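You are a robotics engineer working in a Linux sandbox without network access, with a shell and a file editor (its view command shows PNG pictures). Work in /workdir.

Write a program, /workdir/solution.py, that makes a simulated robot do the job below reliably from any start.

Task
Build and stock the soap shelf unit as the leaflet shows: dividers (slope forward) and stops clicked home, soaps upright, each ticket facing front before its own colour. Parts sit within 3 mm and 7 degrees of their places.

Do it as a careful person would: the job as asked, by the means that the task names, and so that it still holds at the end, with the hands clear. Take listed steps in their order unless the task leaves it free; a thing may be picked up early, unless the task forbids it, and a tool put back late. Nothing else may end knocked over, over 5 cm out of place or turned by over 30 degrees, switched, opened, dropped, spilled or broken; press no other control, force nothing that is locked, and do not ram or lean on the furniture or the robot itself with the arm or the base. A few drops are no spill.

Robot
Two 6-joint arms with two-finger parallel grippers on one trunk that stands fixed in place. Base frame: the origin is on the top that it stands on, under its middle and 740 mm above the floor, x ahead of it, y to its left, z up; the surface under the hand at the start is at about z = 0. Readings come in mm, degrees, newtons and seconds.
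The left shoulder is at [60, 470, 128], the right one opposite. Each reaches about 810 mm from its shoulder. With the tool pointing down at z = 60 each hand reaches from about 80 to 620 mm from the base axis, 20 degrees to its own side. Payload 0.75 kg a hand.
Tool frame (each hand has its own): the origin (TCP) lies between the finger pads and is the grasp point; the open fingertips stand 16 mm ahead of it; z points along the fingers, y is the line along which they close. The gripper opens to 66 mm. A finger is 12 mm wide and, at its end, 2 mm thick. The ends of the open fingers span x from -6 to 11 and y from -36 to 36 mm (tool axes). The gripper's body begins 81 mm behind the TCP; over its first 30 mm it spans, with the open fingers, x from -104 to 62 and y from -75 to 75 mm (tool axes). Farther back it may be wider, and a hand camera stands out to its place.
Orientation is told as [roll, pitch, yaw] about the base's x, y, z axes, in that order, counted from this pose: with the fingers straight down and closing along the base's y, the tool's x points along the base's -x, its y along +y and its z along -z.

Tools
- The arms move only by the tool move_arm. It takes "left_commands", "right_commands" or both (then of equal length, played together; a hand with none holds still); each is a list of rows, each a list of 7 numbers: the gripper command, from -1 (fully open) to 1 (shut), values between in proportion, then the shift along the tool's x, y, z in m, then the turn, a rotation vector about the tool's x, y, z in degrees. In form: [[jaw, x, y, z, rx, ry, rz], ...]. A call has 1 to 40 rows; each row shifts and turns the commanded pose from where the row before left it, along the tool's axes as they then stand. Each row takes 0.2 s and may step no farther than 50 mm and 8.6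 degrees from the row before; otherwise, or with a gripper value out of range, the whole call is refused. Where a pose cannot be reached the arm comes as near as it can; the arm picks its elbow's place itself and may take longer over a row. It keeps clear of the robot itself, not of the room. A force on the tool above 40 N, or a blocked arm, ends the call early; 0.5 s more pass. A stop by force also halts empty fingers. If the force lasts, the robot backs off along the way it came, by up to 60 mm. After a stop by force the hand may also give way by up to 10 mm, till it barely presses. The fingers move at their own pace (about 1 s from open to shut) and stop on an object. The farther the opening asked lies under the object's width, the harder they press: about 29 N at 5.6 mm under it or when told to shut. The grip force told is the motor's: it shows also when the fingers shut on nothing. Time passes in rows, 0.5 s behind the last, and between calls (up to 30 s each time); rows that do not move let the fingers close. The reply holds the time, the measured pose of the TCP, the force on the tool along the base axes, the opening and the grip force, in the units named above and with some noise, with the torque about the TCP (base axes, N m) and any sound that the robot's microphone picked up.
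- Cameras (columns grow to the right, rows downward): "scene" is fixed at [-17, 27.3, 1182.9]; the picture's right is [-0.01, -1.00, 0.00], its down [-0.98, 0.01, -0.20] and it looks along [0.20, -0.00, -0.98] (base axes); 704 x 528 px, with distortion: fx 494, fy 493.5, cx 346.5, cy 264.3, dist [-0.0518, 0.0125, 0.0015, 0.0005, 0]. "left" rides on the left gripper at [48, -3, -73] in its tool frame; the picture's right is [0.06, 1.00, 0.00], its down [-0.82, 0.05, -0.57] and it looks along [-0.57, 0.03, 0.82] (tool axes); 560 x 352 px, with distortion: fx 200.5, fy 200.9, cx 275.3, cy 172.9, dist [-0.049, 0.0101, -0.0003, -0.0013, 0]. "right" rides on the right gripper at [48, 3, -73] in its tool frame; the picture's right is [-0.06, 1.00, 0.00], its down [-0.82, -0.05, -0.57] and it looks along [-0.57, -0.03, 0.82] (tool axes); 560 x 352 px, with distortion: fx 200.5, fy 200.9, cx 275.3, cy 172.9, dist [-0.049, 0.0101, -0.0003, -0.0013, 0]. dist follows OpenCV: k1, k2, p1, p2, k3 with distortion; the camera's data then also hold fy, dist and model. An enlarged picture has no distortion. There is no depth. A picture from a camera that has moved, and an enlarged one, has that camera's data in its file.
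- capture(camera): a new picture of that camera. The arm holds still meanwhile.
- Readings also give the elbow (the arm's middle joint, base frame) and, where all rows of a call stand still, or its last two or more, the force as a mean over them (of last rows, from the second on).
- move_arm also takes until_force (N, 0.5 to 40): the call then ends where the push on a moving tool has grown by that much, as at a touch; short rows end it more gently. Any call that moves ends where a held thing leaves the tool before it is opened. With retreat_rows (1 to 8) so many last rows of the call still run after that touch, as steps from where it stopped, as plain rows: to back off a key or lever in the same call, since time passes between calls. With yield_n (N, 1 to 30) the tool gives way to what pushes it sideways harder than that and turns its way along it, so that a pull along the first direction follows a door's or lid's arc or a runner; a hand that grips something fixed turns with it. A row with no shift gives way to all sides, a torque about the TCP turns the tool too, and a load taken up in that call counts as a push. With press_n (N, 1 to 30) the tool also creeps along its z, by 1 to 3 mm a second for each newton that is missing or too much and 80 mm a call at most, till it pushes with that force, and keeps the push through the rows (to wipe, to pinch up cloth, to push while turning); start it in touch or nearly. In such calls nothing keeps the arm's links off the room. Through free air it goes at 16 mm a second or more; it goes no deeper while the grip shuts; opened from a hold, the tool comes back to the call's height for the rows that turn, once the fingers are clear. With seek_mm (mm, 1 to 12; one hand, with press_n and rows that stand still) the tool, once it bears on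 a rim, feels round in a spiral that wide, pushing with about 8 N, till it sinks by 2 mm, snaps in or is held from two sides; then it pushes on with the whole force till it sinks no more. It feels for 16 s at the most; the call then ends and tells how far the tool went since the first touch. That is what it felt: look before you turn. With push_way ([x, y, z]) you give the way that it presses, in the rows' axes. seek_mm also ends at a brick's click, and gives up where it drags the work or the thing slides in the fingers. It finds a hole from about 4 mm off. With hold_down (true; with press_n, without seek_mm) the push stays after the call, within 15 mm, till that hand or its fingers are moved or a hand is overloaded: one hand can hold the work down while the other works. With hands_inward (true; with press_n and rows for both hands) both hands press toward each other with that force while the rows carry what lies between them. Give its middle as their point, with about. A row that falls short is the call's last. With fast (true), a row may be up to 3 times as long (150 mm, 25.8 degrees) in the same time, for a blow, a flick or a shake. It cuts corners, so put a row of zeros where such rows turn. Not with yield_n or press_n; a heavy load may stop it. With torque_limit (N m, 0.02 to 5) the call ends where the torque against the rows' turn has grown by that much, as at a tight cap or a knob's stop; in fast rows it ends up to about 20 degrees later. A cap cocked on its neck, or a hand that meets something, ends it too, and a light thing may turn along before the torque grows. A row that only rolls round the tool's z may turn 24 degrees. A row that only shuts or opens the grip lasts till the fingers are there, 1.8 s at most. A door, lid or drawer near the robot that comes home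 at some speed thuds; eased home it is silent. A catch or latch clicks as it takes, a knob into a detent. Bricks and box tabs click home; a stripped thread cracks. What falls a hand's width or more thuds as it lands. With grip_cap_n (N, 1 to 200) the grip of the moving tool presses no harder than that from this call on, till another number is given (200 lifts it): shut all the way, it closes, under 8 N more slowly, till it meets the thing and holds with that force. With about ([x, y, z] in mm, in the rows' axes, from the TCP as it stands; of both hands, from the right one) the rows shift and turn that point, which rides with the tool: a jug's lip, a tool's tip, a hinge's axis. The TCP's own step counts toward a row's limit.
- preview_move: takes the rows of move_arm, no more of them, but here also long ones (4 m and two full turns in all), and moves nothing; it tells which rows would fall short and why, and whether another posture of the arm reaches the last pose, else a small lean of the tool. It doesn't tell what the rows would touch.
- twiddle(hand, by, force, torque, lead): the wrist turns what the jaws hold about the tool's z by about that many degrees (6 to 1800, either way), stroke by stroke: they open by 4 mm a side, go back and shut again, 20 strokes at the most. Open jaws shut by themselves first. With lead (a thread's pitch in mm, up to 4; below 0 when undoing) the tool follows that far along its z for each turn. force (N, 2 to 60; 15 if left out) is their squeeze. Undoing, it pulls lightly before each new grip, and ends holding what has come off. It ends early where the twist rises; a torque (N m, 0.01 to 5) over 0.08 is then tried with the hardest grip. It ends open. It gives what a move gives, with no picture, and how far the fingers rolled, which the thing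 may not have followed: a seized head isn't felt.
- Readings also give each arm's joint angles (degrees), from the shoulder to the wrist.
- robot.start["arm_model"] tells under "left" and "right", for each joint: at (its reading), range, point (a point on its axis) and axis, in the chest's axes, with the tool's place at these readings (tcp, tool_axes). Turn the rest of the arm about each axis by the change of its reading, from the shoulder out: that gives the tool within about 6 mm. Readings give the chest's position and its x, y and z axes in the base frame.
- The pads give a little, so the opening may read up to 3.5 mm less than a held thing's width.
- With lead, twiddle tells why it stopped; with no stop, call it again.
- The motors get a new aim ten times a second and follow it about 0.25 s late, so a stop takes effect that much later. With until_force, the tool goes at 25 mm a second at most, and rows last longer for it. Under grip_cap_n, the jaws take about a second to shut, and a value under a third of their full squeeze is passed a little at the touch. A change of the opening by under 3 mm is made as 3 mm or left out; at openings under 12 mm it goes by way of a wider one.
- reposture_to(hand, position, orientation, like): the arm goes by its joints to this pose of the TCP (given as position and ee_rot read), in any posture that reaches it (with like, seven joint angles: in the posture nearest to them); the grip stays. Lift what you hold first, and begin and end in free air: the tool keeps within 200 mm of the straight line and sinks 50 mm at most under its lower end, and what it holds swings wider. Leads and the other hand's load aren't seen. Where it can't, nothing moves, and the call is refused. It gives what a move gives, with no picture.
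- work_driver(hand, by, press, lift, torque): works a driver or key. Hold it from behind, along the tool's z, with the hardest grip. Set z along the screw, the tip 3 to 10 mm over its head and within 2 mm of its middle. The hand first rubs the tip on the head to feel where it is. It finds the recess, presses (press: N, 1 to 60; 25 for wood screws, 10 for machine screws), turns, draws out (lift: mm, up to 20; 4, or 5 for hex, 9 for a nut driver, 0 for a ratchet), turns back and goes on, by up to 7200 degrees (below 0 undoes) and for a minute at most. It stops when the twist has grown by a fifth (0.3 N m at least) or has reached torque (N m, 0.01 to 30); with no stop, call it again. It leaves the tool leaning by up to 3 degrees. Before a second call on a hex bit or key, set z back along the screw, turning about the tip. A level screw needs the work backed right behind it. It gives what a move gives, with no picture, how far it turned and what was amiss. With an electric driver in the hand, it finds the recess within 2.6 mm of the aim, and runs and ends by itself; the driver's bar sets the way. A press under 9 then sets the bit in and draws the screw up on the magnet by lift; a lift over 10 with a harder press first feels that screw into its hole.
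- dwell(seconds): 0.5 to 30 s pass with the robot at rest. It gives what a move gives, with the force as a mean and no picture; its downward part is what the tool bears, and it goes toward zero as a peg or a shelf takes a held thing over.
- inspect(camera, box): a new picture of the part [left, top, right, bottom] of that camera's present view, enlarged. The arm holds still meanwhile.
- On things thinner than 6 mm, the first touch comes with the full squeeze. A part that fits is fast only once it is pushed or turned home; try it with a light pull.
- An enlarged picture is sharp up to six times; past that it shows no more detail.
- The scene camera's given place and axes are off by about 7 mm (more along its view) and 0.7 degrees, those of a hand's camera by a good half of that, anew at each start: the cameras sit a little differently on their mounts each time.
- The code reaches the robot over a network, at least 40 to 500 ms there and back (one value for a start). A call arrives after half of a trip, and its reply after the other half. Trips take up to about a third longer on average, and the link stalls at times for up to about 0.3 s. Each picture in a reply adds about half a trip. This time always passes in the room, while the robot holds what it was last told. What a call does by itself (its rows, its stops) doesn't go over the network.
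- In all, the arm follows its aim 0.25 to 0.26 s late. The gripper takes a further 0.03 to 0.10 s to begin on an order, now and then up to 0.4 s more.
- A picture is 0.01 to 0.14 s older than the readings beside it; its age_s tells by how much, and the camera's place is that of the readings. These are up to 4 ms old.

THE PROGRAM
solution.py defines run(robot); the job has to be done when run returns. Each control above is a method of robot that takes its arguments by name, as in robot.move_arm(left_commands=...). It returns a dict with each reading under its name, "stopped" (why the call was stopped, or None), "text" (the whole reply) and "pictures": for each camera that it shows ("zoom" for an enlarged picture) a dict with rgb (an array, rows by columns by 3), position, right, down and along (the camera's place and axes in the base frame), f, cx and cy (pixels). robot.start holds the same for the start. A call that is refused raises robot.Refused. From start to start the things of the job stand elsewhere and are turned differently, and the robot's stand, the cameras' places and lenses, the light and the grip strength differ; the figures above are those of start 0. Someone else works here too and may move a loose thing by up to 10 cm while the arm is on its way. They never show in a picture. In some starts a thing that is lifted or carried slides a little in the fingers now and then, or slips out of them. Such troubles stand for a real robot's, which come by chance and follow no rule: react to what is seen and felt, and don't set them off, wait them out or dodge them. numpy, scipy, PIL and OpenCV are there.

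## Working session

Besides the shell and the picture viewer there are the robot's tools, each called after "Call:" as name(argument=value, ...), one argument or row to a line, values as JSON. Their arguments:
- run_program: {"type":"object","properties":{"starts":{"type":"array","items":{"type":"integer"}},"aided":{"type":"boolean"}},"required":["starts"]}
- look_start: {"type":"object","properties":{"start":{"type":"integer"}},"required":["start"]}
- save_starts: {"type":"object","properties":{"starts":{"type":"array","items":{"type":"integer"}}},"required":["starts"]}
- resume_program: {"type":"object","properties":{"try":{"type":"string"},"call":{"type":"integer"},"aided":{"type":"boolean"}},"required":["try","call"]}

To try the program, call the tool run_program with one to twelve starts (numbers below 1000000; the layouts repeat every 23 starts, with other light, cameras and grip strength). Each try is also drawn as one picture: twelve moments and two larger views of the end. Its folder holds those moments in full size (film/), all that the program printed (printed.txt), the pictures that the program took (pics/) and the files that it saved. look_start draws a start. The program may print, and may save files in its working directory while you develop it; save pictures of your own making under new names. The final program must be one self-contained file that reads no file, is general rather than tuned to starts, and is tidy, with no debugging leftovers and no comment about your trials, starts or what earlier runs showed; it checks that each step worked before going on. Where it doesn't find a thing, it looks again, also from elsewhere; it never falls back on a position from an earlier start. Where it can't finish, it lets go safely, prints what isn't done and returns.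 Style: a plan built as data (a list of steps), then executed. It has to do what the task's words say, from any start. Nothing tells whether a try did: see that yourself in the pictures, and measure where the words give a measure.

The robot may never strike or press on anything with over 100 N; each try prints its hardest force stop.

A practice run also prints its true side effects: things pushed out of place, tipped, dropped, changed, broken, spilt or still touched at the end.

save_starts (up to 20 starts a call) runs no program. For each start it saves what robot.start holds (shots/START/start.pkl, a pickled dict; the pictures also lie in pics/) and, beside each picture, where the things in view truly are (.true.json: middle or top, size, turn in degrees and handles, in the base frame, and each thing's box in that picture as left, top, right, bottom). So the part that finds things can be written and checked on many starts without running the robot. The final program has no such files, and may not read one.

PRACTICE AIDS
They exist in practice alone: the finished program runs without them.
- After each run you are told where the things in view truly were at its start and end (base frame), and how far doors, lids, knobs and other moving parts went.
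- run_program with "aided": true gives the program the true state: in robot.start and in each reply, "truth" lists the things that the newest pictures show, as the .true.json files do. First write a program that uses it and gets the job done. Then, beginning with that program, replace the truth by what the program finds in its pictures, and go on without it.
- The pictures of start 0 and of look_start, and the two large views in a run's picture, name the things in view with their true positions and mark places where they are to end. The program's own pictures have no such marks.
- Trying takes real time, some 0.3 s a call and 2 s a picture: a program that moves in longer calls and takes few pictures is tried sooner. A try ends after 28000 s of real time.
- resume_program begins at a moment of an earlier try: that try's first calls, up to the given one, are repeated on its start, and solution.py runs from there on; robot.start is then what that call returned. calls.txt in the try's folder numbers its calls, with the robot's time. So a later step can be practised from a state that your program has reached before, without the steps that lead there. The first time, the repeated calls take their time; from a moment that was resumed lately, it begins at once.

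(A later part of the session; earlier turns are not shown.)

Call:
run_program(
  starts=[41,42,55,56,57,58,59,60,61,62,63,69],
)

```text
start 41: the program ran to its end; ended at 2187 s after 1279 calls; force stops 0; side effects: none; picture: runs/026_start41/film.png
truly, at the start (base frame, mm): green price ticket middle [133.0, 192.0, 23.0], turned -83.0 degrees; green soap carton middle [406.0, -48.0, 42.0], turned 129.0 degrees; green soap carton middle [382.0, -260.0, 42.0], turned 118.0 degrees; pink price ticket middle [140.0, 129.0, 23.0], turned -83.0 degrees; pink soap carton middle [474.0, -296.0, 42.0], turned 125.0 degrees; pink soap carton middle [74.0, -179.0, 42.0], turned -49.0 degrees; orange price ticket middle [125.0, 256.0, 23.0], turned -83.0 degrees; orange soap carton middle [330.0, -454.0, 42.0], turned 111.0 degrees; orange soap carton middle [449.0, -150.0, 42.0], turned -12.0 degrees; divider middle [262.0, 208.0, 35.0], turned -173.0 degrees; divider middle [297.0, 212.0, 35.0], turned -173.0 degrees; divider middle [333.0, 216.0, 35.0], turned -173.0 degrees; divider middle [369.0, 220.0, 35.0], turned -173.0 degrees; front stop middle [165.0, 261.0, 23.0], turned -83.0 degrees; back stop middle [212.0, 266.0, 36.0], turned -83.0 degrees; front stop middle [172.0, 197.0, 23.0], turned -83.0 degrees
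truly, at the end (base frame, mm): green price ticket middle [226.0, 14.0, 26.0], turned -90.0 degrees; green soap carton middle [300.0, 15.0, 60.0], turned 90.0 degrees; green soap carton middle [271.0, 15.0, 60.0], turned 90.0 degrees; pink price ticket middle [226.0, -50.0, 26.0], turned -90.0 degrees; pink soap carton middle [299.0, -58.0, 97.0], turned 90.0 degrees; pink soap carton middle [271.0, -48.0, 60.0], turned -90.0 degrees; orange price ticket middle [226.0, -113.0, 26.0], turned -90.0 degrees; orange soap carton middle [271.0, -114.0, 60.0], turned 90.0 degrees; orange soap carton middle [300.0, -117.0, 60.0], turned -90.0 degrees; divider middle [292.0, -146.0, 38.0], turned -90.0 degrees; divider middle [292.0, -82.0, 38.0], turned -90.0 degrees; divider middle [292.0, -18.0, 38.0], turned -90.0 degrees; divider middle [292.0, 46.0, 38.0], turned -90.0 degrees; front stop middle [255.0, 14.0, 26.0], turned -90.0 degrees; front stop middle [255.0, -50.0, 26.0], turned -90.0 degrees; front stop middle [255.0, -114.0, 26.0], turned -90.0 degrees
Stopped early: back pink soap: no soap was found.
Not done: back pink soap.

start 42: the program ran to its end; ended at 827 s after 551 calls; force stops 0; side effects: none; picture: runs/026_start42/film.png
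truly, at the start (base frame, mm): green price ticket middle [143.0, 255.0, 23.0], turned -89.0 degrees; green soap carton middle [247.0, -368.0, 42.0], turned 110.0 degrees; green soap carton middle [283.0, -180.0, 42.0], turned -83.0 degrees; pink price ticket middle [144.0, 191.0, 23.0], turned -89.0 degrees; pink soap carton middle [125.0, 3.0, 42.0], turned 2.0 degrees; pink soap carton middle [245.0, -255.0, 42.0], turned -31.0 degrees; orange price ticket middle [142.0, 319.0, 23.0], turned -89.0 degrees; orange soap carton middle [445.0, 15.0, 42.0], turned -60.0 degrees; orange soap carton middle [450.0, -199.0, 42.0], turned -133.0 degrees; divider middle [273.0, 257.0, 35.0], turned -179.0 degrees; divider middle [309.0, 258.0, 35.0], turned -179.0 degrees; divider middle [345.0, 259.0, 35.0], turned -179.0 degrees; divider middle [381.0, 259.0, 35.0], turned -179.0 degrees; front stop middle [182.0, 320.0, 23.0], turned -89.0 degrees; back stop middle [230.0, 321.0, 36.0], turned -89.0 degrees; front stop middle [183.0, 256.0, 23.0], turned -89.0 degrees
truly, at the end (base frame, mm): green price ticket middle [226.0, 65.0, 26.0], turned -90.0 degrees; green soap carton middle [299.0, 64.0, 60.0], turned -90.0 degrees; green soap carton middle [271.0, 64.0, 60.0], turned -90.0 degrees; pink price ticket middle [226.0, 0.0, 26.0], turned -90.0 degrees; pink soap carton middle [299.0, 0.0, 60.0], turned 91.0 degrees; pink soap carton middle [271.0, 0.0, 60.0], turned 90.0 degrees; orange price ticket middle [226.0, -63.0, 26.0], turned -90.0 degrees; orange soap carton middle [298.0, -65.0, 60.0], turned 90.0 degrees; orange soap carton middle [271.0, -64.0, 60.0], turned -90.0 degrees; divider middle [292.0, -96.0, 38.0], turned -90.0 degrees; divider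 middle [292.0, -32.0, 38.0], turned -90.0 degrees; divider middle [292.0, 32.0, 38.0], turned -90.0 degrees; divider middle [292.0, 96.0, 38.0], turned -90.0 degrees; front stop middle [255.0, 64.0, 26.0], turned -90.0 degrees; front stop middle [255.0, 0.0, 26.0], turned -90.0 degrees; front stop middle [255.0, -64.0, 26.0], turned -90.0 degrees
The unit is built and stocked.

start 55: the program ran to its end; ended at 878 s after 625 calls; force stops 0; side effects: none; picture: runs/026_start55/film.png
truly, at the start (base frame, mm): green price ticket middle [235.0, 199.0, 23.0], turned -88.0 degrees; green soap carton middle [320.0, -326.0, 42.0], turned 99.0 degrees; green soap carton middle [253.0, -248.0, 42.0], turned -65.0 degrees; pink price ticket middle [237.0, 135.0, 23.0], turned -88.0 degrees; pink soap carton middle [100.0, -230.0, 42.0], turned 156.0 degrees; pink soap carton middle [487.0, -313.0, 42.0], turned -103.0 degrees; orange price ticket middle [233.0, 263.0, 23.0], turned -88.0 degrees; orange soap carton middle [386.0, -138.0, 42.0], turned -87.0 degrees; orange soap carton middle [444.0, -61.0, 42.0], turned -4.0 degrees; divider middle [365.0, 203.0, 35.0], turned -178.0 degrees; divider middle [401.0, 205.0, 35.0], turned -178.0 degrees; divider middle [437.0, 206.0, 35.0], turned -178.0 degrees; divider middle [473.0, 207.0, 35.0], turned -178.0 degrees; front stop middle [273.0, 264.0, 23.0], turned -88.0 degrees; back stop middle [320.0, 266.0, 36.0], turned -88.0 degrees; front stop middle [275.0, 200.0, 23.0], turned -88.0 degrees
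truly, at the end (base frame, mm): green price ticket middle [226.0, 14.0, 26.0], turned -90.0 degrees; green soap carton middle [271.0, 15.0, 60.0], turned 90.0 degrees; green soap carton middle [299.0, 14.0, 60.0], turned -90.0 degrees; pink price ticket middle [226.0, -50.0, 26.0], turned -90.0 degrees; pink soap carton middle [300.0, -50.0, 60.0], turned 90.0 degrees; pink soap carton middle [271.0, -50.0, 60.0], turned -89.0 degrees; orange price ticket middle [226.0, -114.0, 26.0], turned -90.0 degrees; orange soap carton middle [270.0, -115.0, 60.0], turned -90.0 degrees; orange soap carton middle [300.0, -114.0, 60.0], turned -90.0 degrees; divider middle [292.0, -146.0, 38.0], turned -90.0 degrees; divider middle [292.0, -82.0, 38.0], turned -90.0 degrees; divider middle [292.0, -18.0, 38.0], turned -90.0 degrees; divider middle [292.0, 46.0, 38.0], turned -90.0 degrees; front stop middle [255.0, -50.0, 26.0], turned -90.0 degrees; back stop middle [323.0, 14.0, 39.0], turned -90.0 degrees; front stop middle [255.0, -114.0, 26.0], turned -90.0 degrees
The unit is built and stocked.

start 56: the program ran to its end; ended at 1048 s after 593 calls; force stops 0; side effects: none; picture: runs/026_start56/film.png
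truly, at the start (base frame, mm): green price ticket middle [169.0, 204.0, 23.0], turned -85.0 degrees; green soap carton middle [208.0, -451.0, 42.0], turned 80.0 degrees; green soap carton middle [229.0, -317.0, 42.0], turned 170.0 degrees; pink price ticket middle [174.0, 140.0, 23.0], turned -85.0 degrees; pink soap carton middle [125.0, -25.0, 42.0], turned 41.0 degrees; pink soap carton middle [113.0, -203.0, 42.0], turned 32.0 degrees; orange price ticket middle [164.0, 267.0, 23.0], turned -85.0 degrees; orange soap carton middle [65.0, -298.0, 42.0], turned -123.0 degrees; orange soap carton middle [437.0, -216.0, 42.0], turned -111.0 degrees; divider middle [299.0, 214.0, 35.0], turned -175.0 degrees; divider middle [334.0, 217.0, 35.0], turned -175.0 degrees; divider middle [370.0, 220.0, 35.0], turned -175.0 degrees; divider middle [406.0, 223.0, 35.0], turned -175.0 degrees; front stop middle [204.0, 271.0, 23.0], turned -85.0 degrees; back stop middle [251.0, 275.0, 36.0], turned -85.0 degrees; front stop middle [209.0, 207.0, 23.0], turned -85.0 degrees
truly, at the end (base frame, mm): green price ticket middle [226.0, 14.0, 26.0], turned -90.0 degrees; green soap carton middle [300.0, 14.0, 60.0], turned 90.0 degrees; green soap carton middle [271.0, 13.0, 60.0], turned 90.0 degrees; pink price ticket middle [226.0, -50.0, 26.0], turned -90.0 degrees; pink soap carton middle [300.0, -50.0, 60.0], turned -91.0 degrees; pink soap carton middle [271.0, -49.0, 60.0], turned 90.0 degrees; orange price ticket middle [226.0, -114.0, 26.0], turned -90.0 degrees; orange soap carton middle [299.0, -114.0, 60.0], turned 90.0 degrees; orange soap carton middle [271.0, -115.0, 60.0], turned -90.0 degrees; divider middle [292.0, -146.0, 38.0], turned -90.0 degrees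; divider middle [292.0, -82.0, 38.0], turned -90.0 degrees; divider middle [292.0, -18.0, 38.0], turned -90.0 degrees; divider middle [292.0, 46.0, 38.0], turned -90.0 degrees; front stop middle [255.0, 14.0, 26.0], turned -90.0 degrees; back stop middle [323.0, 14.0, 39.0], turned -90.0 degrees; front stop middle [255.0, -50.0, 26.0], turned -90.0 degrees
The unit is built and stocked.

start 57: the program ran to its end; ended at 2648 s after 1498 calls; force stops 0; side effects: none; picture: runs/026_start57/film.png
truly, at the start (base frame, mm): green price ticket middle [218.0, 184.0, 23.0], turned -85.0 degrees; green soap carton middle [52.0, -231.0, 42.0], turned 9.0 degrees; green soap carton middle [269.0, -221.0, 42.0], turned -99.0 degrees; pink price ticket middle [224.0, 120.0, 23.0], turned -85.0 degrees; pink soap carton middle [323.0, -217.0, 42.0], turned -97.0 degrees; pink soap carton middle [413.0, -26.0, 42.0], turned -137.0 degrees; orange price ticket middle [212.0, 248.0, 23.0], turned -85.0 degrees; orange soap carton middle [397.0, -296.0, 42.0], turned 62.0 degrees; orange soap carton middle [49.0, -115.0, 42.0], turned -65.0 degrees; divider middle [347.0, 196.0, 35.0], turned -175.0 degrees; divider middle [383.0, 199.0, 35.0], turned -175.0 degrees; divider middle [419.0, 202.0, 35.0], turned -175.0 degrees; divider middle [455.0, 206.0, 35.0], turned -175.0 degrees; front stop middle [252.0, 251.0, 23.0], turned -85.0 degrees; back stop middle [299.0, 256.0, 36.0], turned -85.0 degrees; front stop middle [258.0, 187.0, 23.0], turned -85.0 degrees
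truly, at the end (base frame, mm): green price ticket middle [226.0, 14.0, 26.0], turned -90.0 degrees; green soap carton middle [271.0, 15.0, 60.0], turned -91.0 degrees; green soap carton middle [79.0, -85.0, 14.0], turned -72.0 degrees; pink price ticket middle [227.0, -50.0, 26.0], turned -90.0 degrees; pink soap carton middle [95.0, 34.0, 14.0], turned -105.0 degrees; pink soap carton middle [292.0, -52.0, 60.0], turned -90.0 degrees; orange price ticket middle [227.0, -114.0, 26.0], turned -90.0 degrees; orange soap carton middle [271.0, -114.0, 51.0], turned 90.0 degrees; orange soap carton middle [181.0, -70.0, 24.0], turned -90.0 degrees; divider middle [292.0, -146.0, 38.0], turned -90.0 degrees; divider middle [292.0, -82.0, 38.0], turned -90.0 degrees; divider middle [292.0, -18.0, 38.0], turned -90.0 degrees; divider middle [292.0, 46.0, 38.0], turned -90.0 degrees; front stop middle [255.0, 14.0, 26.0], turned -90.0 degrees; back stop middle [323.0, 14.0, 39.0], turned -90.0 degrees; front stop middle [255.0, -50.0, 26.0], turned -90.0 degrees
Stopped early: back orange soap: no soap was found.
Not done: back orange soap, back green soap, back pink soap.

start 58: the program ran to its end; ended at 928 s after 612 calls; force stops 0; side effects: none; picture: runs/026_start58/film.png
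truly, at the start (base frame, mm): green price ticket middle [206.0, 180.0, 23.0], turned -81.0 degrees; green soap carton middle [158.0, -71.0, 42.0], turned 175.0 degrees; green soap carton middle [457.0, -211.0, 42.0], turned -51.0 degrees; pink price ticket middle [215.0, 117.0, 23.0], turned -81.0 degrees; pink soap carton middle [448.0, -291.0, 42.0], turned -16.0 degrees; pink soap carton middle [251.0, -332.0, 42.0], turned 153.0 degrees; orange price ticket middle [196.0, 243.0, 23.0], turned -81.0 degrees; orange soap carton middle [78.0, -147.0, 42.0], turned 158.0 degrees; orange soap carton middle [370.0, -449.0, 42.0], turned -38.0 degrees; divider middle [334.0, 200.0, 35.0], turned -171.0 degrees; divider middle [370.0, 205.0, 35.0], turned -171.0 degrees; divider middle [405.0, 210.0, 35.0], turned -171.0 degrees; divider middle [441.0, 216.0, 35.0], turned -171.0 degrees; front stop middle [236.0, 249.0, 23.0], turned -81.0 degrees; back stop middle [283.0, 256.0, 36.0], turned -81.0 degrees; front stop middle [245.0, 186.0, 23.0], turned -81.0 degrees
truly, at the end (base frame, mm): green price ticket middle [226.0, 14.0, 26.0], turned -90.0 degrees; green soap carton middle [298.0, 14.0, 60.0], turned -90.0 degrees; green soap carton middle [270.0, 14.0, 60.0], turned -90.0 degrees; pink price ticket middle [226.0, -50.0, 26.0], turned -90.0 degrees; pink soap carton middle [271.0, -50.0, 60.0], turned 90.0 degrees; pink soap carton middle [299.0, -51.0, 60.0], turned 90.0 degrees; orange price ticket middle [226.0, -114.0, 26.0], turned -90.0 degrees; orange soap carton middle [270.0, -114.0, 60.0], turned 90.0 degrees; orange soap carton middle [298.0, -114.0, 60.0], turned -91.0 degrees; divider middle [292.0, -146.0, 38.0], turned -90.0 degrees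; divider middle [292.0, -82.0, 38.0], turned -90.0 degrees; divider middle [292.0, -18.0, 38.0], turned -90.0 degrees; divider middle [292.0, 46.0, 38.0], turned -90.0 degrees; front stop middle [255.0, 14.0, 26.0], turned -90.0 degrees; front stop middle [255.0, -50.0, 26.0], turned -90.0 degrees; back stop middle [323.0, -50.0, 39.0], turned -90.0 degrees
The unit is built and stocked.

start 59: the program ran to its end; ended at 1007 s after 590 calls; force stops 0; side effects: none; picture: runs/026_start59/film.png
truly, at the start (base frame, mm): green price ticket middle [230.0, 127.0, 23.0], turned -84.0 degrees; green soap carton middle [407.0, -386.0, 42.0], turned -163.0 degrees; green soap carton middle [416.0, -159.0, 42.0], turned -49.0 degrees; pink price ticket middle [236.0, 64.0, 23.0], turned -84.0 degrees; pink soap carton middle [168.0, -265.0, 42.0], turned -171.0 degrees; pink soap carton middle [420.0, -34.0, 42.0], turned -142.0 degrees; orange price ticket middle [223.0, 191.0, 23.0], turned -84.0 degrees; orange soap carton middle [301.0, -266.0, 42.0], turned -84.0 degrees; orange soap carton middle [263.0, -416.0, 42.0], turned 111.0 degrees; divider middle [359.0, 141.0, 35.0], turned -174.0 degrees; divider middle [395.0, 144.0, 35.0], turned -174.0 degrees; divider middle [431.0, 148.0, 35.0], turned -174.0 degrees; divider middle [466.0, 152.0, 35.0], turned -174.0 degrees; front stop middle [263.0, 195.0, 23.0], turned -84.0 degrees; back stop middle [310.0, 200.0, 36.0], turned -84.0 degrees; front stop middle [270.0, 131.0, 23.0], turned -84.0 degrees
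truly, at the end (base frame, mm): green price ticket middle [226.0, -36.0, 26.0], turned -90.0 degrees; green soap carton middle [299.0, -35.0, 60.0], turned -90.0 degrees; green soap carton middle [270.0, -35.0, 60.0], turned -90.0 degrees; pink price ticket middle [227.0, -100.0, 26.0], turned -90.0 degrees; pink soap carton middle [271.0, -101.0, 60.0], turned -91.0 degrees; pink soap carton middle [299.0, -99.0, 60.0], turned 89.0 degrees; orange price ticket middle [226.0, -164.0, 26.0], turned -90.0 degrees; orange soap carton middle [299.0, -164.0, 60.0], turned -90.0 degrees; orange soap carton middle [270.0, -165.0, 60.0], turned 90.0 degrees; divider middle [292.0, -196.0, 38.0], turned -90.0 degrees; divider middle [292.0, -132.0, 38.0], turned -90.0 degrees; divider middle [292.0, -4.0, 38.0], turned -90.0 degrees; divider middle [292.0, -68.0, 38.0], turned -90.0 degrees; front stop middle [255.0, -36.0, 26.0], turned -90.0 degrees; back stop middle [323.0, -36.0, 39.0], turned -90.0 degrees; front stop middle [255.0, -100.0, 26.0], turned -90.0 degrees
The unit is built and stocked.

start 60: the program ran to its end; ended at 1127 s after 656 calls; force stops 0; side effects: none; picture: runs/026_start60/film.png
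truly, at the start (base frame, mm): green price ticket middle [192.0, 165.0, 23.0], turned -96.0 degrees; green soap carton middle [126.0, -45.0, 42.0], turned -29.0 degrees; green soap carton middle [307.0, -457.0, 42.0], turned 32.0 degrees; pink price ticket middle [186.0, 101.0, 23.0], turned -96.0 degrees; pink soap carton middle [359.0, -377.0, 42.0], turned 105.0 degrees; pink soap carton middle [463.0, -252.0, 42.0], turned -114.0 degrees; orange price ticket middle [199.0, 229.0, 23.0], turned -96.0 degrees; orange soap carton middle [188.0, -298.0, 42.0], turned 60.0 degrees; orange soap carton middle [439.0, -171.0, 42.0], turned 145.0 degrees; divider middle [322.0, 152.0, 35.0], turned 174.0 degrees; divider middle [357.0, 148.0, 35.0], turned 174.0 degrees; divider middle [393.0, 144.0, 35.0], turned 174.0 degrees; divider middle [429.0, 141.0, 35.0], turned 174.0 degrees; front stop middle [239.0, 225.0, 23.0], turned -96.0 degrees; back stop middle [286.0, 220.0, 36.0], turned -96.0 degrees; front stop middle [232.0, 161.0, 23.0], turned -96.0 degrees
truly, at the end (base frame, mm): green price ticket middle [226.0, -36.0, 26.0], turned -90.0 degrees; green soap carton middle [299.0, -35.0, 60.0], turned -90.0 degrees; green soap carton middle [271.0, -37.0, 60.0], turned 90.0 degrees; pink price ticket middle [226.0, -101.0, 26.0], turned -90.0 degrees; pink soap carton middle [270.0, -101.0, 60.0], turned 90.0 degrees; pink soap carton middle [300.0, -101.0, 60.0], turned 90.0 degrees; orange price ticket middle [226.0, -165.0, 26.0], turned -90.0 degrees; orange soap carton middle [299.0, -166.0, 60.0], turned 90.0 degrees; orange soap carton middle [270.0, -165.0, 60.0], turned 89.0 degrees; divider middle [292.0, -196.0, 38.0], turned -90.0 degrees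; divider middle [292.0, -132.0, 38.0], turned -90.0 degrees; divider middle [292.0, -68.0, 38.0], turned -90.0 degrees; divider middle [292.0, -4.0, 38.0], turned -90.0 degrees; front stop middle [255.0, -36.0, 26.0], turned -90.0 degrees; back stop middle [323.0, -36.0, 39.0], turned -90.0 degrees; front stop middle [255.0, -100.0, 26.0], turned -90.0 degrees
The unit is built and stocked.

start 61: the program ran to its end; ended at 1054 s after 653 calls; force stops 0; side effects: none; picture: runs/026_start61/film.png
truly, at the start (base frame, mm): green price ticket middle [237.0, 201.0, 23.0], turned -88.0 degrees; green soap carton middle [310.0, -251.0, 42.0], turned 115.0 degrees; green soap carton middle [469.0, -265.0, 42.0], turned -68.0 degrees; pink price ticket middle [239.0, 137.0, 23.0], turned -88.0 degrees; pink soap carton middle [407.0, 43.0, 42.0], turned -173.0 degrees; pink soap carton middle [411.0, -283.0, 42.0], turned -89.0 degrees; orange price ticket middle [235.0, 265.0, 23.0], turned -88.0 degrees; orange soap carton middle [124.0, -156.0, 42.0], turned 175.0 degrees; orange soap carton middle [61.0, -292.0, 42.0], turned -94.0 degrees; divider middle [367.0, 205.0, 35.0], turned -178.0 degrees; divider middle [403.0, 206.0, 35.0], turned -178.0 degrees; divider middle [439.0, 208.0, 35.0], turned -178.0 degrees; divider middle [475.0, 209.0, 35.0], turned -178.0 degrees; front stop middle [275.0, 266.0, 23.0], turned -88.0 degrees; back stop middle [323.0, 268.0, 36.0], turned -88.0 degrees; front stop middle [277.0, 202.0, 23.0], turned -88.0 degrees
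truly, at the end (base frame, mm): green price ticket middle [226.0, 14.0, 26.0], turned -90.0 degrees; green soap carton middle [299.0, 13.0, 60.0], turned 90.0 degrees; green soap carton middle [271.0, 13.0, 60.0], turned -90.0 degrees; pink price ticket middle [226.0, -50.0, 26.0], turned -90.0 degrees; pink soap carton middle [299.0, -50.0, 60.0], turned 90.0 degrees; pink soap carton middle [270.0, -49.0, 60.0], turned -90.0 degrees; orange price ticket middle [226.0, -114.0, 26.0], turned -90.0 degrees; orange soap carton middle [271.0, -114.0, 60.0], turned 90.0 degrees; orange soap carton middle [300.0, -114.0, 60.0], turned 90.0 degrees; divider middle [292.0, -146.0, 38.0], turned -90.0 degrees; divider middle [292.0, -18.0, 38.0], turned -90.0 degrees; divider middle [292.0, -82.0, 38.0], turned -90.0 degrees; divider middle [292.0, 46.0, 38.0], turned -90.0 degrees; front stop middle [255.0, 14.0, 26.0], turned -90.0 degrees; front stop middle [255.0, -50.0, 26.0], turned -90.0 degrees; back stop middle [323.0, -50.0, 39.0], turned -90.0 degrees
The unit is built and stocked.

start 62: the program ran to its end; ended at 655 s after 385 calls; force stops 0; side effects: none; picture: runs/026_start62/film.png
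truly, at the start (base frame, mm): green price ticket middle [198.0, 177.0, 23.0], turned -89.0 degrees; green soap carton middle [414.0, -129.0, 42.0], turned -55.0 degrees; green soap carton middle [54.0, -131.0, 42.0], turned -154.0 degrees; pink price ticket middle [199.0, 113.0, 23.0], turned -89.0 degrees; pink soap carton middle [415.0, -35.0, 42.0], turned -41.0 degrees; pink soap carton middle [179.0, -290.0, 42.0], turned -141.0 degrees; orange price ticket middle [197.0, 241.0, 23.0], turned -89.0 degrees; orange soap carton middle [270.0, -268.0, 42.0], turned 117.0 degrees; orange soap carton middle [400.0, -282.0, 42.0], turned -108.0 degrees; divider middle [328.0, 179.0, 35.0], turned -179.0 degrees; divider middle [364.0, 180.0, 35.0], turned -179.0 degrees; divider middle [400.0, 180.0, 35.0], turned -179.0 degrees; divider middle [436.0, 181.0, 35.0], turned -179.0 degrees; front stop middle [237.0, 241.0, 23.0], turned -89.0 degrees; back stop middle [284.0, 242.0, 36.0], turned -89.0 degrees; front stop middle [238.0, 177.0, 23.0], turned -89.0 degrees
truly, at the end (base frame, mm): green price ticket middle [198.0, 177.0, 23.0], turned -89.0 degrees; green soap carton middle [414.0, -129.0, 42.0], turned -55.0 degrees; green soap carton middle [54.0, -131.0, 42.0], turned -154.0 degrees; pink price ticket middle [199.0, 113.0, 23.0], turned -89.0 degrees; pink soap carton middle [415.0, -35.0, 42.0], turned -41.0 degrees; pink soap carton middle [179.0, -290.0, 42.0], turned -141.0 degrees; orange price ticket middle [196.0, 241.0, 23.0], turned -89.0 degrees; orange soap carton middle [270.0, -268.0, 42.0], turned 117.0 degrees; orange soap carton middle [400.0, -282.0, 42.0], turned -108.0 degrees; divider middle [292.0, -146.0, 38.0], turned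 -90.0 degrees; divider middle [292.0, -82.0, 38.0], turned -90.0 degrees; divider middle [292.0, -18.0, 38.0], turned -90.0 degrees; divider middle [292.0, 46.0, 38.0], turned -90.0 degrees; front stop middle [157.0, 0.0, 17.0], turned 11.0 degrees; back stop middle [283.0, 243.0, 36.0], turned -89.0 degrees; front stop middle [255.0, -50.0, 26.0], turned -90.0 degrees
Stopped early: front stop of the green lane: no front stop was found.
Not done: front stop of the green lane, back stop of the orange lane, back stop of the pink lane, back stop of the green lane, orange ticket, pink ticket, green ticket, front orange soap, front green soap, front pink soap, back orange soap, back green soap, back pink soap.

start 63: the program ran to its end; ended at 1406 s after 805 calls; force stops 0; side effects: none; picture: runs/026_start63/film.png
truly, at the start (base frame, mm): green price ticket middle [233.0, 210.0, 23.0], turned -97.0 degrees; green soap carton middle [125.0, 35.0, 42.0], turned 126.0 degrees; green soap carton middle [138.0, -121.0, 42.0], turned -51.0 degrees; pink price ticket middle [225.0, 147.0, 23.0], turned -97.0 degrees; pink soap carton middle [426.0, -168.0, 42.0], turned 1.0 degrees; pink soap carton middle [158.0, -215.0, 42.0], turned 5.0 degrees; orange price ticket middle [241.0, 274.0, 23.0], turned -97.0 degrees; orange soap carton middle [379.0, -249.0, 42.0], turned 157.0 degrees; orange soap carton middle [425.0, -339.0, 42.0], turned -121.0 degrees; divider middle [362.0, 194.0, 35.0], turned 173.0 degrees; divider middle [398.0, 189.0, 35.0], turned 173.0 degrees; divider middle [433.0, 184.0, 35.0], turned 173.0 degrees; divider middle [469.0, 180.0, 35.0], turned 173.0 degrees; front stop middle [281.0, 268.0, 23.0], turned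 -97.0 degrees; back stop middle [328.0, 262.0, 36.0], turned -97.0 degrees; front stop middle [273.0, 205.0, 23.0], turned -97.0 degrees
truly, at the end (base frame, mm): green price ticket middle [226.0, 14.0, 26.0], turned -90.0 degrees; green soap carton middle [300.0, 15.0, 60.0], turned 90.0 degrees; green soap carton middle [271.0, 15.0, 60.0], turned -90.0 degrees; pink price ticket middle [226.0, -50.0, 26.0], turned -90.0 degrees; pink soap carton middle [271.0, -50.0, 60.0], turned 90.0 degrees; pink soap carton middle [299.0, -49.0, 60.0], turned -90.0 degrees; orange price ticket middle [226.0, -114.0, 26.0], turned -90.0 degrees; orange soap carton middle [271.0, -114.0, 60.0], turned 90.0 degrees; orange soap carton middle [299.0, -115.0, 60.0], turned -90.0 degrees; divider middle [292.0, -146.0, 38.0], turned -90.0 degrees; divider middle [292.0, -82.0, 38.0], turned -90.0 degrees; divider middle [292.0, -18.0, 38.0], turned -90.0 degrees; divider middle [292.0, 46.0, 38.0], turned -90.0 degrees; front stop middle [255.0, 14.0, 26.0], turned -90.0 degrees; back stop middle [323.0, 14.0, 39.0], turned -90.0 degrees; front stop middle [255.0, -50.0, 26.0], turned -90.0 degrees
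The unit is built and stocked.

start 69: the program ran to its end; ended at 944 s after 668 calls; force stops 0; side effects: none; picture: runs/026_start69/film.png
truly, at the start (base frame, mm): green price ticket middle [132.0, 97.0, 23.0], turned -87.0 degrees; green soap carton middle [265.0, -370.0, 42.0], turned 88.0 degrees; green soap carton middle [381.0, -375.0, 42.0], turned 115.0 degrees; pink price ticket middle [136.0, 33.0, 23.0], turned -87.0 degrees; pink soap carton middle [181.0, -407.0, 42.0], turned -68.0 degrees; pink soap carton middle [413.0, -188.0, 42.0], turned -95.0 degrees; orange price ticket middle [129.0, 161.0, 23.0], turned -87.0 degrees; orange soap carton middle [292.0, -462.0, 42.0], turned 179.0 degrees; orange soap carton middle [404.0, -503.0, 42.0], turned 58.0 degrees; divider middle [262.0, 104.0, 35.0], turned -177.0 degrees; divider middle [298.0, 106.0, 35.0], turned -177.0 degrees; divider middle [334.0, 108.0, 35.0], turned -177.0 degrees; divider middle [370.0, 110.0, 35.0], turned -177.0 degrees; front stop middle [169.0, 163.0, 23.0], turned -87.0 degrees; back stop middle [216.0, 166.0, 36.0], turned -87.0 degrees; front stop middle [172.0, 99.0, 23.0], turned -87.0 degrees
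truly, at the end (base frame, mm): green price ticket middle [226.0, -86.0, 26.0], turned -90.0 degrees; green soap carton middle [299.0, -86.0, 60.0], turned 90.0 degrees; green soap carton middle [271.0, -86.0, 60.0], turned 90.0 degrees; pink price ticket middle [226.0, -150.0, 26.0], turned -90.0 degrees; pink soap carton middle [300.0, -151.0, 60.0], turned -90.0 degrees; pink soap carton middle [271.0, -151.0, 60.0], turned -90.0 degrees; orange price ticket middle [226.0, -214.0, 26.0], turned -90.0 degrees; orange soap carton middle [299.0, -214.0, 60.0], turned -90.0 degrees; orange soap carton middle [271.0, -211.0, 60.0], turned 90.0 degrees; divider middle [292.0, -246.0, 38.0], turned -90.0 degrees; divider middle [292.0, -182.0, 38.0], turned -90.0 degrees; divider middle [292.0, -118.0, 38.0], turned -90.0 degrees; divider middle [292.0, -54.0, 38.0], turned -90.0 degrees; front stop middle [255.0, -86.0, 26.0], turned -90.0 degrees; front stop middle [255.0, -150.0, 26.0], turned -90.0 degrees; back stop middle [323.0, -150.0, 39.0], turned -90.0 degrees
Stopped early: front orange soap: no hand reaches both the part and its place.
Not done: front orange soap.
```

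```bash
cd /workdir
for d in runs/026_*; do echo "$d seatFalse $(grep -c 'seat False' $d/log.txt) trouble $(grep -c TROUBLE $d/log.txt)"; done; sed -n '/STEP front stop of the green/,$p' runs/026_start62/log.txt | grep -v "  fit \|  part \|soaps\| side " | cut -c1-170 | head -120
```

```text
runs/026_start41 seatFalse 3 trouble 23
runs/026_start42 seatFalse 0 trouble 0
runs/026_start55 seatFalse 1 trouble 0
runs/026_start56 seatFalse 0 trouble 0
runs/026_start57 seatFalse 3 trouble 40
runs/026_start58 seatFalse 0 trouble 0
runs/026_start59 seatFalse 0 trouble 0
runs/026_start60 seatFalse 0 trouble 0
runs/026_start61 seatFalse 0 trouble 0
runs/026_start62 seatFalse 2 trouble 22
runs/026_start63 seatFalse 12 trouble 1
runs/026_start69 seatFalse 0 trouble 22
 232   443 STEP front stop of the green lane
 233   443 HOP left rack [40. 64.] -> base [-28.  64.] 4/14/-5 yaw -90 6.58
 234   450   travel [-3.8 -0.1 -0.7 -0.1  0.2 -0.2]
 236   452   go [-1.3  1.1 -1.1  0.1  0.2 -0.3]
 237   452   settle 0 [-0.7  1.3 -0.2  0.   0.2 -0.3] -> [-0.7  1.3 -0.2  0.   0.2 -0.3]
 238   454   go [-0.4  0.4 -0.4 -0.1  0.   0. ]
 239   454   settle 0 [ 0.   0.7  0.2 -0.2  0.   0.1] -> [ 0.   0.7  0.2 -0.2  0.   0.1]
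 242   459   jaw 0 2.80 33.20 [-0.5  0.1 -0.2 -0.1  0.  -0.1]
 243   461   go [ 0.4 -0.6  2.4  0.   0.1  0.4]
 243   461   held [ 0.   1.3  0.1 -0.2  0.   0. ]
 244   466   travel [0.  0.  0.9 0.2 0.  0. ]
 246   470   go [0.  0.2 0.1 0.3 0.2 0. ]
 247   470   settle 0 [0.5 0.3 0.2 0.1 0.3 0.1] -> [0.5 0.3 0.2 0.1 0.3 0.1]
 248   472   go [-0.3  0.2 -4.1  0.2  0.1  0.1]
 249   474   push 5 [ 0.7 -0.3  1.7  0.   0.1  0. ] [ 3.3 -7.2 14.3]
 250   475   push 12 [0.7 0.1 1.8 0.  0.2 0. ] [ 0.7 -2.  18.4]
 251   476   push 18 [ 0.   0.   0.   0.  -0.1  0. ] [ 3.7 -8.3 27.8]
 252   477   push 24 [-0.2 -0.1  1.5 -0.1 -0.1  0.1] [  4.7 -10.7  31.2]
 253   479   push 29 [-0.3  0.2  1.8  0.  -0.2  0. ] [ 3.7 -8.5 34.9]
 254   480   push 34 [-0.4 -0.3  2.7 -0.1 -0.2  0. ] [ 2.  -4.3 35.3]
 255   481   seat False (0, 0) -3.11
 256   484   go [0.2 0.7 3.7 0.2 0.2 0.1]
 257   486   go [-1.2 -0.1  2.6  0.2  0.1  0.2]
 262   492   ACROSS front stop [ 0.1 -2.6  8.  -9.9  0.  -0.2] 72 0.95 0.93 from [-267. -215.  178.] 
 263   499 TROUBLE carry_out a front stop has swivelled in the fingers
 263   499 RECOVER
 264   500   jaw 0 2.80 33.00 [-0.1  0.  -0.1  0.   0.   0. ]
 270   507 LAY DOWN
 271   519   travel [ 1.6  1.9 -2.1  0.1  0.1 -0.1]
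 272   522   go [0.4 0.2 0.  0.1 0.  0.1]
 274   526   jaw 14.80 14.80 0.10 [-0.4  0.1 -0.1  0.  -0.1  0. ]
 274   526 LOSE FRONT_STOP left [164.9   1.1   7.2]
 275   528   go [ 0.1  1.5  1.7 -0.1  0.  -0.1]
 276   528 TROUBLE advance no front stop was found
 276   528 RECOVER
 283   535 TROUBLE advance no front stop was found
 283   535 RECOVER
 289   535 TROUBLE advance no front stop was found
 289   535 RECOVER
 295   535 TROUBLE advance no front stop was found
 295   535 RECOVER
 301   535 TROUBLE advance no front stop was found
 301   535 RECOVER
 307   535 TROUBLE advance no front stop was found
 307   535 RECOVER
 313   535 TROUBLE advance no front stop was found
 313   535 RECOVER
 319   535 TROUBLE advance no front stop was found
 319   535 RECOVER
 325   535 TROUBLE advance no front stop was found
 325   535 TROUBLE carry_out front stop of the green lane: no front stop was found
 325   535 STEP front stop of the green lane
 325   535 RECOVER
 331   535 TROUBLE advance no front stop was found
 331   535 RECOVER
 337   535 TROUBLE advance no front stop was found
 337   535 RECOVER
 343   535 TROUBLE advance no front stop was found
 343   535 RECOVER
 349   535 TROUBLE advance no front stop was found
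 349   535 RECOVER
 355   535 TROUBLE advance no front stop was found
 355   535 RECOVER
 361   535 TROUBLE advance no front stop was found
 361   535 RECOVER
 367   535 TROUBLE advance no front stop was found
 367   535 RECOVER
 373   535 TROUBLE advance no front stop was found
 373   535 RECOVER
 379   535 TROUBLE advance no front stop was found
 379   535 RECOVER
 385   535 TROUBLE advance no front stop was found
 385   535 TROUBLE carry_out front stop of the green lane: no front stop was found
 385   535 END real 774 cpu 89
```

```bash
cd /workdir && f() { sed -n "/$2/,\$p" runs/026_start$1/log.txt | grep -v "  fit \|soaps\| side " | cut -c1-150 | head -$3; }; f 69 "REVIEW" 14; grep -A32 "STEP front orange" runs/026_start69/log.txt | head -60 | grep -v "  fit \|soaps" | cut -c1-150; echo ======41; grep -nE "STEP|HOP|TROUBLE|LOSE|ONWARD|LAY|seat|!!|REVIEW" runs/026_start41/log.txt | sed -n '/STEP front orange/,$p' | cut -c1-160 | head -70
```

```text
 552   833 REVIEW [('fo', -0.1, 3.1), ('fg', -0.1, 0.4), ('fp', -0.1, -0.8), ('bo', 0.0, -0.4), ('bg', -0.6, 0.5), ('bp', 0.1, -0.9)]
 552   833 STEP front orange soap
 554   838 TROUBLE next_hop no hand reaches both the part and its place
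 554   838 RECOVER
 560   838 TROUBLE next_hop no hand reaches both the part and its place
 560   838 RECOVER
 566   838 TROUBLE next_hop no hand reaches both the part and its place
 566   838 RECOVER
 572   838 TROUBLE next_hop no hand reaches both the part and its place
 572   838 RECOVER
 578   838 TROUBLE next_hop no hand reaches both the part and its place
 578   838 RECOVER
 584   838 TROUBLE next_hop no hand reaches both the part and its place
 584   838 RECOVER
 363   566 STEP front orange soap
 365   572 HOP right table [ 399.1 -503. ] -> base [-12. -64.] 54/17/-0 yaw 180 0.11
 366   577   travel [-1.3 -0.5  1.  -0.4 -0.1 -0.1]
 367   577   part soap [-0.9 -3.1  0.7  0.   0.  -0.6] 248 0.99 0.97 
 368   579   go [ 0.2 -0.7  0.6 -0.3  0.1 -0.1]
 369   579   part soap [ 0.1  0.1  0.7 -0.1  0.   0.1] 313 1.00 0.99 
 369   579   settle 0 [-0.2 -0.9  0.8 -0.2  0.1  0. ] -> [-0.2 -0.9  0.8 -0.2  0.1  0. ]
 370   581   go [-0.2 -0.7  0.1 -0.3  0.1  0. ]
 371   581   part soap [0.  0.2 0.8 0.  0.  0. ] 318 0.99 0.96 
 371   581   settle 0 [-0.4 -0.9  0.2 -0.2  0.1  0.1] -> [-0.4 -0.9  0.2 -0.2  0.1  0.1]
 374   585   jaw 0 53.70 9.30 [ 0.4  0.  -0.3  0.1  0.1  0. ]
 375   587   go [-0.2 -1.4  3.6 -0.1 -0.6 -0.1]
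 375   587   held [-0.7  0.   0.9  0.   0.1  0. ]
 376   592   travel [ 0.4  0.  -0.7  0.1  0.2  0. ]
 378   592   hold 53.7 soap [-0.9 -0.7  0.2 -0.5  0.3  1. ] 264 0.83 
 379   595   go [0.5 0.4 0.4 0.  0.1 0. ]
 381   595   hold 53.7 soap [ 0.   0.3 -0.2  0.2 -0.1 -0.5] 261 0.77 
 381   595   settle 0 [0.6 0.9 0.8 0.2 0.  0.5] -> [0.6 0.9 0.8 0.2 0.  0.5]
 382   597   go [ 0.5 -0.9  0.2  0.1 -0.2 -0.2]
 384   600   go [-0.7 -0.7  0.5  0.  -0.2 -0.2]
 386   602   go [-0.2  0.   1.3  0.1 -0.2  0. ]
 387   602   settle 0 [-0.5  0.1  1.2  0.1 -0.1  0. ] -> [-0.5  0.1  1.2  0.1 -0.1  0. ]
 388   603   seat True (0, 0) -0.42
 389   604   jaw 59 58.60 0.10 [-0.1  0.2  0.  -0.1  0.   0. ]
 390   606   go [-0.3 -1.6  2.2  0.5 -0.4  0. ]
 391   606   part soap [-0.2  0.2  0.   0.   0.  -0.8] 180 0.94 0.89 
--
 552   833 STEP front orange soap
 554   838 TROUBLE next_hop no hand reaches both the part and its place
 554   838 RECOVER
 560   838 TROUBLE next_hop no hand reaches both the part and its place
 560   838 RECOVER
 566   838 TROUBLE next_hop no hand reaches both the part and its place
 566   838 RECOVER
 572   838 TROUBLE next_hop no hand reaches both the part and its place
 572   838 RECOVER
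======41
548: 471   770 STEP front orange soap
550: 473   777 HOP right table [ 330.3 -453.6] -> base [-12. -64.] 54/17/-0 yaw 0 0.17
576: 505   818   seat True (0, 0) 0.49
583: 510   827 HOP right base [-11.5 -61.2] -> base [-12. -64.] 54/17/-0 yaw 0 0.32
612: 537   864   seat True (0, 0) 1.72
618: 540   867 STEP END front orange soap
619: 540   867 STEP front green soap
621: 542   872 HOP right table [ 382.2 -259.5] -> base [-12.  64.] 54/17/-0 yaw 0 0.30
647: 570   910   seat True (0, 0) 3.51
653: 573   914 STEP END front green soap
654: 573   914 STEP front pink soap
656: 575   920 HOP right table [  72.7 -180. ] -> base [-12.   0.] 27/17/-0 yaw 90 0.71
682: 600   958   seat True (0, 0) 2.75
688: 603   962 STEP END front pink soap
689: 603   962 STEP back orange soap
691: 605   968 HOP right table [ 447.3 -148.4] -> base [ 16.7 -64. ] 54/17/-0 yaw 0 0.43
716: 630  1006   seat True (0, 0) 0.07
722: 633  1010 STEP END back orange soap
723: 633  1010 STEP back green soap
725: 635  1016 HOP right table [403.6 -46.8] -> base [16.7 64. ] 54/17/-0 yaw 0 1.05
737: 647  1037   !! stopped in row 6 (right hand): the held thing left the tool; the commanded pose is now the measured one None []
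738: 647  1037 TROUBLE travel the right arm was stopped: stopped in row 6 (right hand): the held thing left the tool; the commanded pose is now the measured one
741: 648  1038 LOSE Sgreen right [412.1 -42.   92.1]
750: 658  1046 HOP left table [434.2  11. ] -> table [135. -60.] 54/33/-90 yaw 180 81.46
769: 690  1102   seat True (0, 0) 0.82
775: 695  1113 HOP right table [168.5 -38.2] -> table [ 135. -180.] 54/33/50 yaw 0 32.67
794: 715  1153   seat True (0, 0) -0.41
799: 718  1157 LOSE Sgreen table [ 135. -180.    0.]
807: 719  1157 TROUBLE carry_out a soap is not where it was
813: 726  1165 HOP right table [ 151.1 -181.9] -> base [16.7 64. ] 54/17/-0 yaw 180 1.40
838: 752  1207   seat True (0, 0) 2.61
844: 755  1211 STEP END back green soap
845: 755  1211 STEP back pink soap
847: 757  1217 HOP right table [ 473.3 -294.8] -> base [16.7  0. ] 54/6/10 yaw 0 6.42
872: 784  1255   seat True (0, 0) 0.62
879: 789  1264 HOP right base [16.7  2. ] -> base [16.7  0. ] 54/6/-0 yaw 0 39.30
894: 801  1286   !! stopped in row 7 (right hand): the held thing left the tool; the commanded pose is now the measured one None []
895: 801  1286 TROUBLE travel the right arm was stopped: stopped in row 7 (right hand): the held thing left the tool; the commanded pose is now the measured one
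898: 803  1289 LOSE Spink right [303.5 -45.8 111.2]
937: 836  1350 TROUBLE advance no soap was found
967: 862  1398 TROUBLE advance no soap was found
997: 888  1447 TROUBLE advance no soap was found
1027: 914  1496 TROUBLE advance no soap was found
1057: 940  1544 TROUBLE advance no soap was found
1087: 966  1593 TROUBLE advance no soap was found
1117: 992  1642 TROUBLE advance no soap was found
1147:1018  1690 TROUBLE advance no soap was found
1148:1018  1690 TROUBLE carry_out back pink soap: no soap was found
1149:1018  1690 STEP back pink soap
1179:1044  1739 TROUBLE advance no soap was found
1209:1070  1788 TROUBLE advance no soap was found
1239:1096  1837 TROUBLE advance no soap was found
1269:1122  1887 TROUBLE advance no soap was found
1299:1148  1936 TROUBLE advance no soap was found
1329:1174  1985 TROUBLE advance no soap was found
1359:1200  2034 TROUBLE advance no soap was found
1389:1226  2083 TROUBLE advance no soap was found
1419:1252  2133 TROUBLE advance no soap was found
1449:1278  2182 TROUBLE advance no soap was found
1450:1278  2182 TROUBLE carry_out back pink soap: no soap was found
```

```bash
cd /workdir && grep -E "STEP|HOP|TROUBLE|LOSE|ONWARD|LAY|seat|!!|REVIEW|SEEK" runs/026_start57/log.txt | sed -n '/STEP front orange/,$p' | cut -c1-160 | head -75
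```

```text
 454   799 STEP front orange soap
 456   806 HOP right table [ 400.6 -297.2] -> base [-12. -64.] 54/17/-0 yaw 180 0.27
 480   843   seat True (0, 0) 0.49
 483   846 STEP END front orange soap
 483   846 STEP front green soap
 485   851 HOP right table [  55.5 -233.1] -> base [-12.  64.] 54/17/-0 yaw 0 0.29
 513   893   seat True (0, 0) 0.64
 516   897 STEP END front green soap
 516   897 STEP front pink soap
 518   903 HOP right table [416.9 -28.2] -> base [-12.   0.] 27/17/5 yaw -90 0.88
 541   941   seat True (0, 0) 0.55
 544   944 STEP END front pink soap
 544   944 STEP back orange soap
 546   951 HOP right table [  51.7 -116.3] -> base [ 16.7 -64. ] 54/17/-0 yaw 0 0.73
 572   992 TROUBLE lower_soap the base is not where it was
 579  1000 ONWARD right -> base [ 16.7 -64. ]
 581  1010 TROUBLE carry_out the base is not where it was
 588  1016 ONWARD right -> table [135.  60.]
 591  1028 TROUBLE carry_out a soap has swivelled in the fingers
 598  1038 ONWARD right -> table [160. -60.]
 613  1064   seat True (0, 0) -0.36
 616  1068 LOSE Sorange table [160. -60.   0.]
 617  1068 TROUBLE carry_out a soap is not where it was
 625  1082 SEEK False table
 629  1094 HOP right table [161.6 -24.2] -> table [110.   0.] 54/33/70 yaw 0 69.26
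 654  1142   seat True (0, 0) 0.35
 660  1153 HOP right table [108.9  13.7] -> base [ 16.7 -64. ] 54/17/16 yaw 0 2.92
 662  1162 LOSE Sorange table [108.9  13.7   0. ]
 663  1162 TROUBLE take a soap is not where it was
 671  1172 HOP right table [109.   13.8] -> base [ 16.7 -64. ] 54/17/24 yaw 0 3.40
 673  1185 LOSE Sorange table [109.   13.8   0. ]
 674  1185 TROUBLE take a soap is not where it was
 683  1196 HOP right table [223.9 111.3] -> base [ 16.7 -64. ] 54/17/32 yaw 0 6.34
 685  1211 LOSE Sorange table [223.9 111.3   0. ]
 686  1211 TROUBLE take a soap is not where it was
 695  1231 SEEK False base
 700  1247 HOP left table [ 83.2 -29.8] -> table [160.   0.] 54/33/60 yaw 0 36.54
 724  1294   seat True (0, 0) 0.25
 732  1310 HOP right table [160.  -16.1] -> base [ 16.7 -64. ] 54/17/5 yaw 0 1.00
 746  1337 TROUBLE carry_out a soap has swivelled in the fingers
 746  1337 TROUBLE carry_out back orange soap: a soap has swivelled in the fingers
 746  1337 STEP back green soap
 753  1345 LAY DOWN
 757  1360 LOSE Sorange right [145.9 -58.2  15.6]
 761  1368 HOP right table [ 272.5 -223.3] -> base [16.7 64. ] 54/17/-0 yaw 180 0.98
 776  1394 TROUBLE carry_out the base is not where it was
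 784  1402 ONWARD right -> base [16.7 64. ]
 786  1413 TROUBLE carry_out the base is not where it was
 794  1420 ONWARD right -> table [135.  60.]
 808  1447   seat True (0, 0) 1.81
 814  1457 HOP left table [136.2  60.6] -> base [16.7 64. ] 54/17/-0 yaw 0 0.20
 829  1486 TROUBLE carry_out the base is not where it was
 837  1493 ONWARD left -> table [135.  60.]
 851  1517   seat True (0, 0) -0.83
 857  1528 HOP left table [132.4  60.1] -> base [16.7 64. ] 54/17/5 yaw 0 4.03
 875  1559 TROUBLE carry_out the base is not where it was
 883  1566 ONWARD left -> table [160. -60.]
 909  1607   seat True (0, 0) -0.26
 912  1612 LOSE Sgreen table [160. -60.   0.]
 913  1612 TROUBLE carry_out a soap is not where it was
 923  1623 HOP right table [ 27.6 -68.9] -> table [160. -60.] 27/33/60 yaw -90 36.74
 954  1682   seat True (0, 0) 1.79
 957  1687 LOSE Sgreen table [160. -60.   0.]
 958  1687 TROUBLE carry_out a soap is not where it was
 959  1699   !! None thud []
 967  1700 SEEK False table
 972  1714 HOP left table [ 89.5 -69.7] -> base [16.7 64. ] 54/17/-5 yaw 180 4.06
 975  1728 LOSE Sgreen table [ 89.5 -69.7   0. ]
 976  1728 TROUBLE take a soap is not where it was
 986  1736 HOP right table [ 91.  -70.6] -> base [16.7 64. ] 54/6/16 yaw 0 5.55
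 988  1750 LOSE Sgreen table [ 91.  -70.6   0. ]
 989  1750 TROUBLE take a soap is not where it was
 989  1750 TROUBLE carry_out back green soap: a soap is not where it was
 989  1750 STEP back pink soap
 999  1758 HOP right table [ 330.1 -217.6] -> base [16.7  0. ] 54/17/-0 yaw 180 0.46
```

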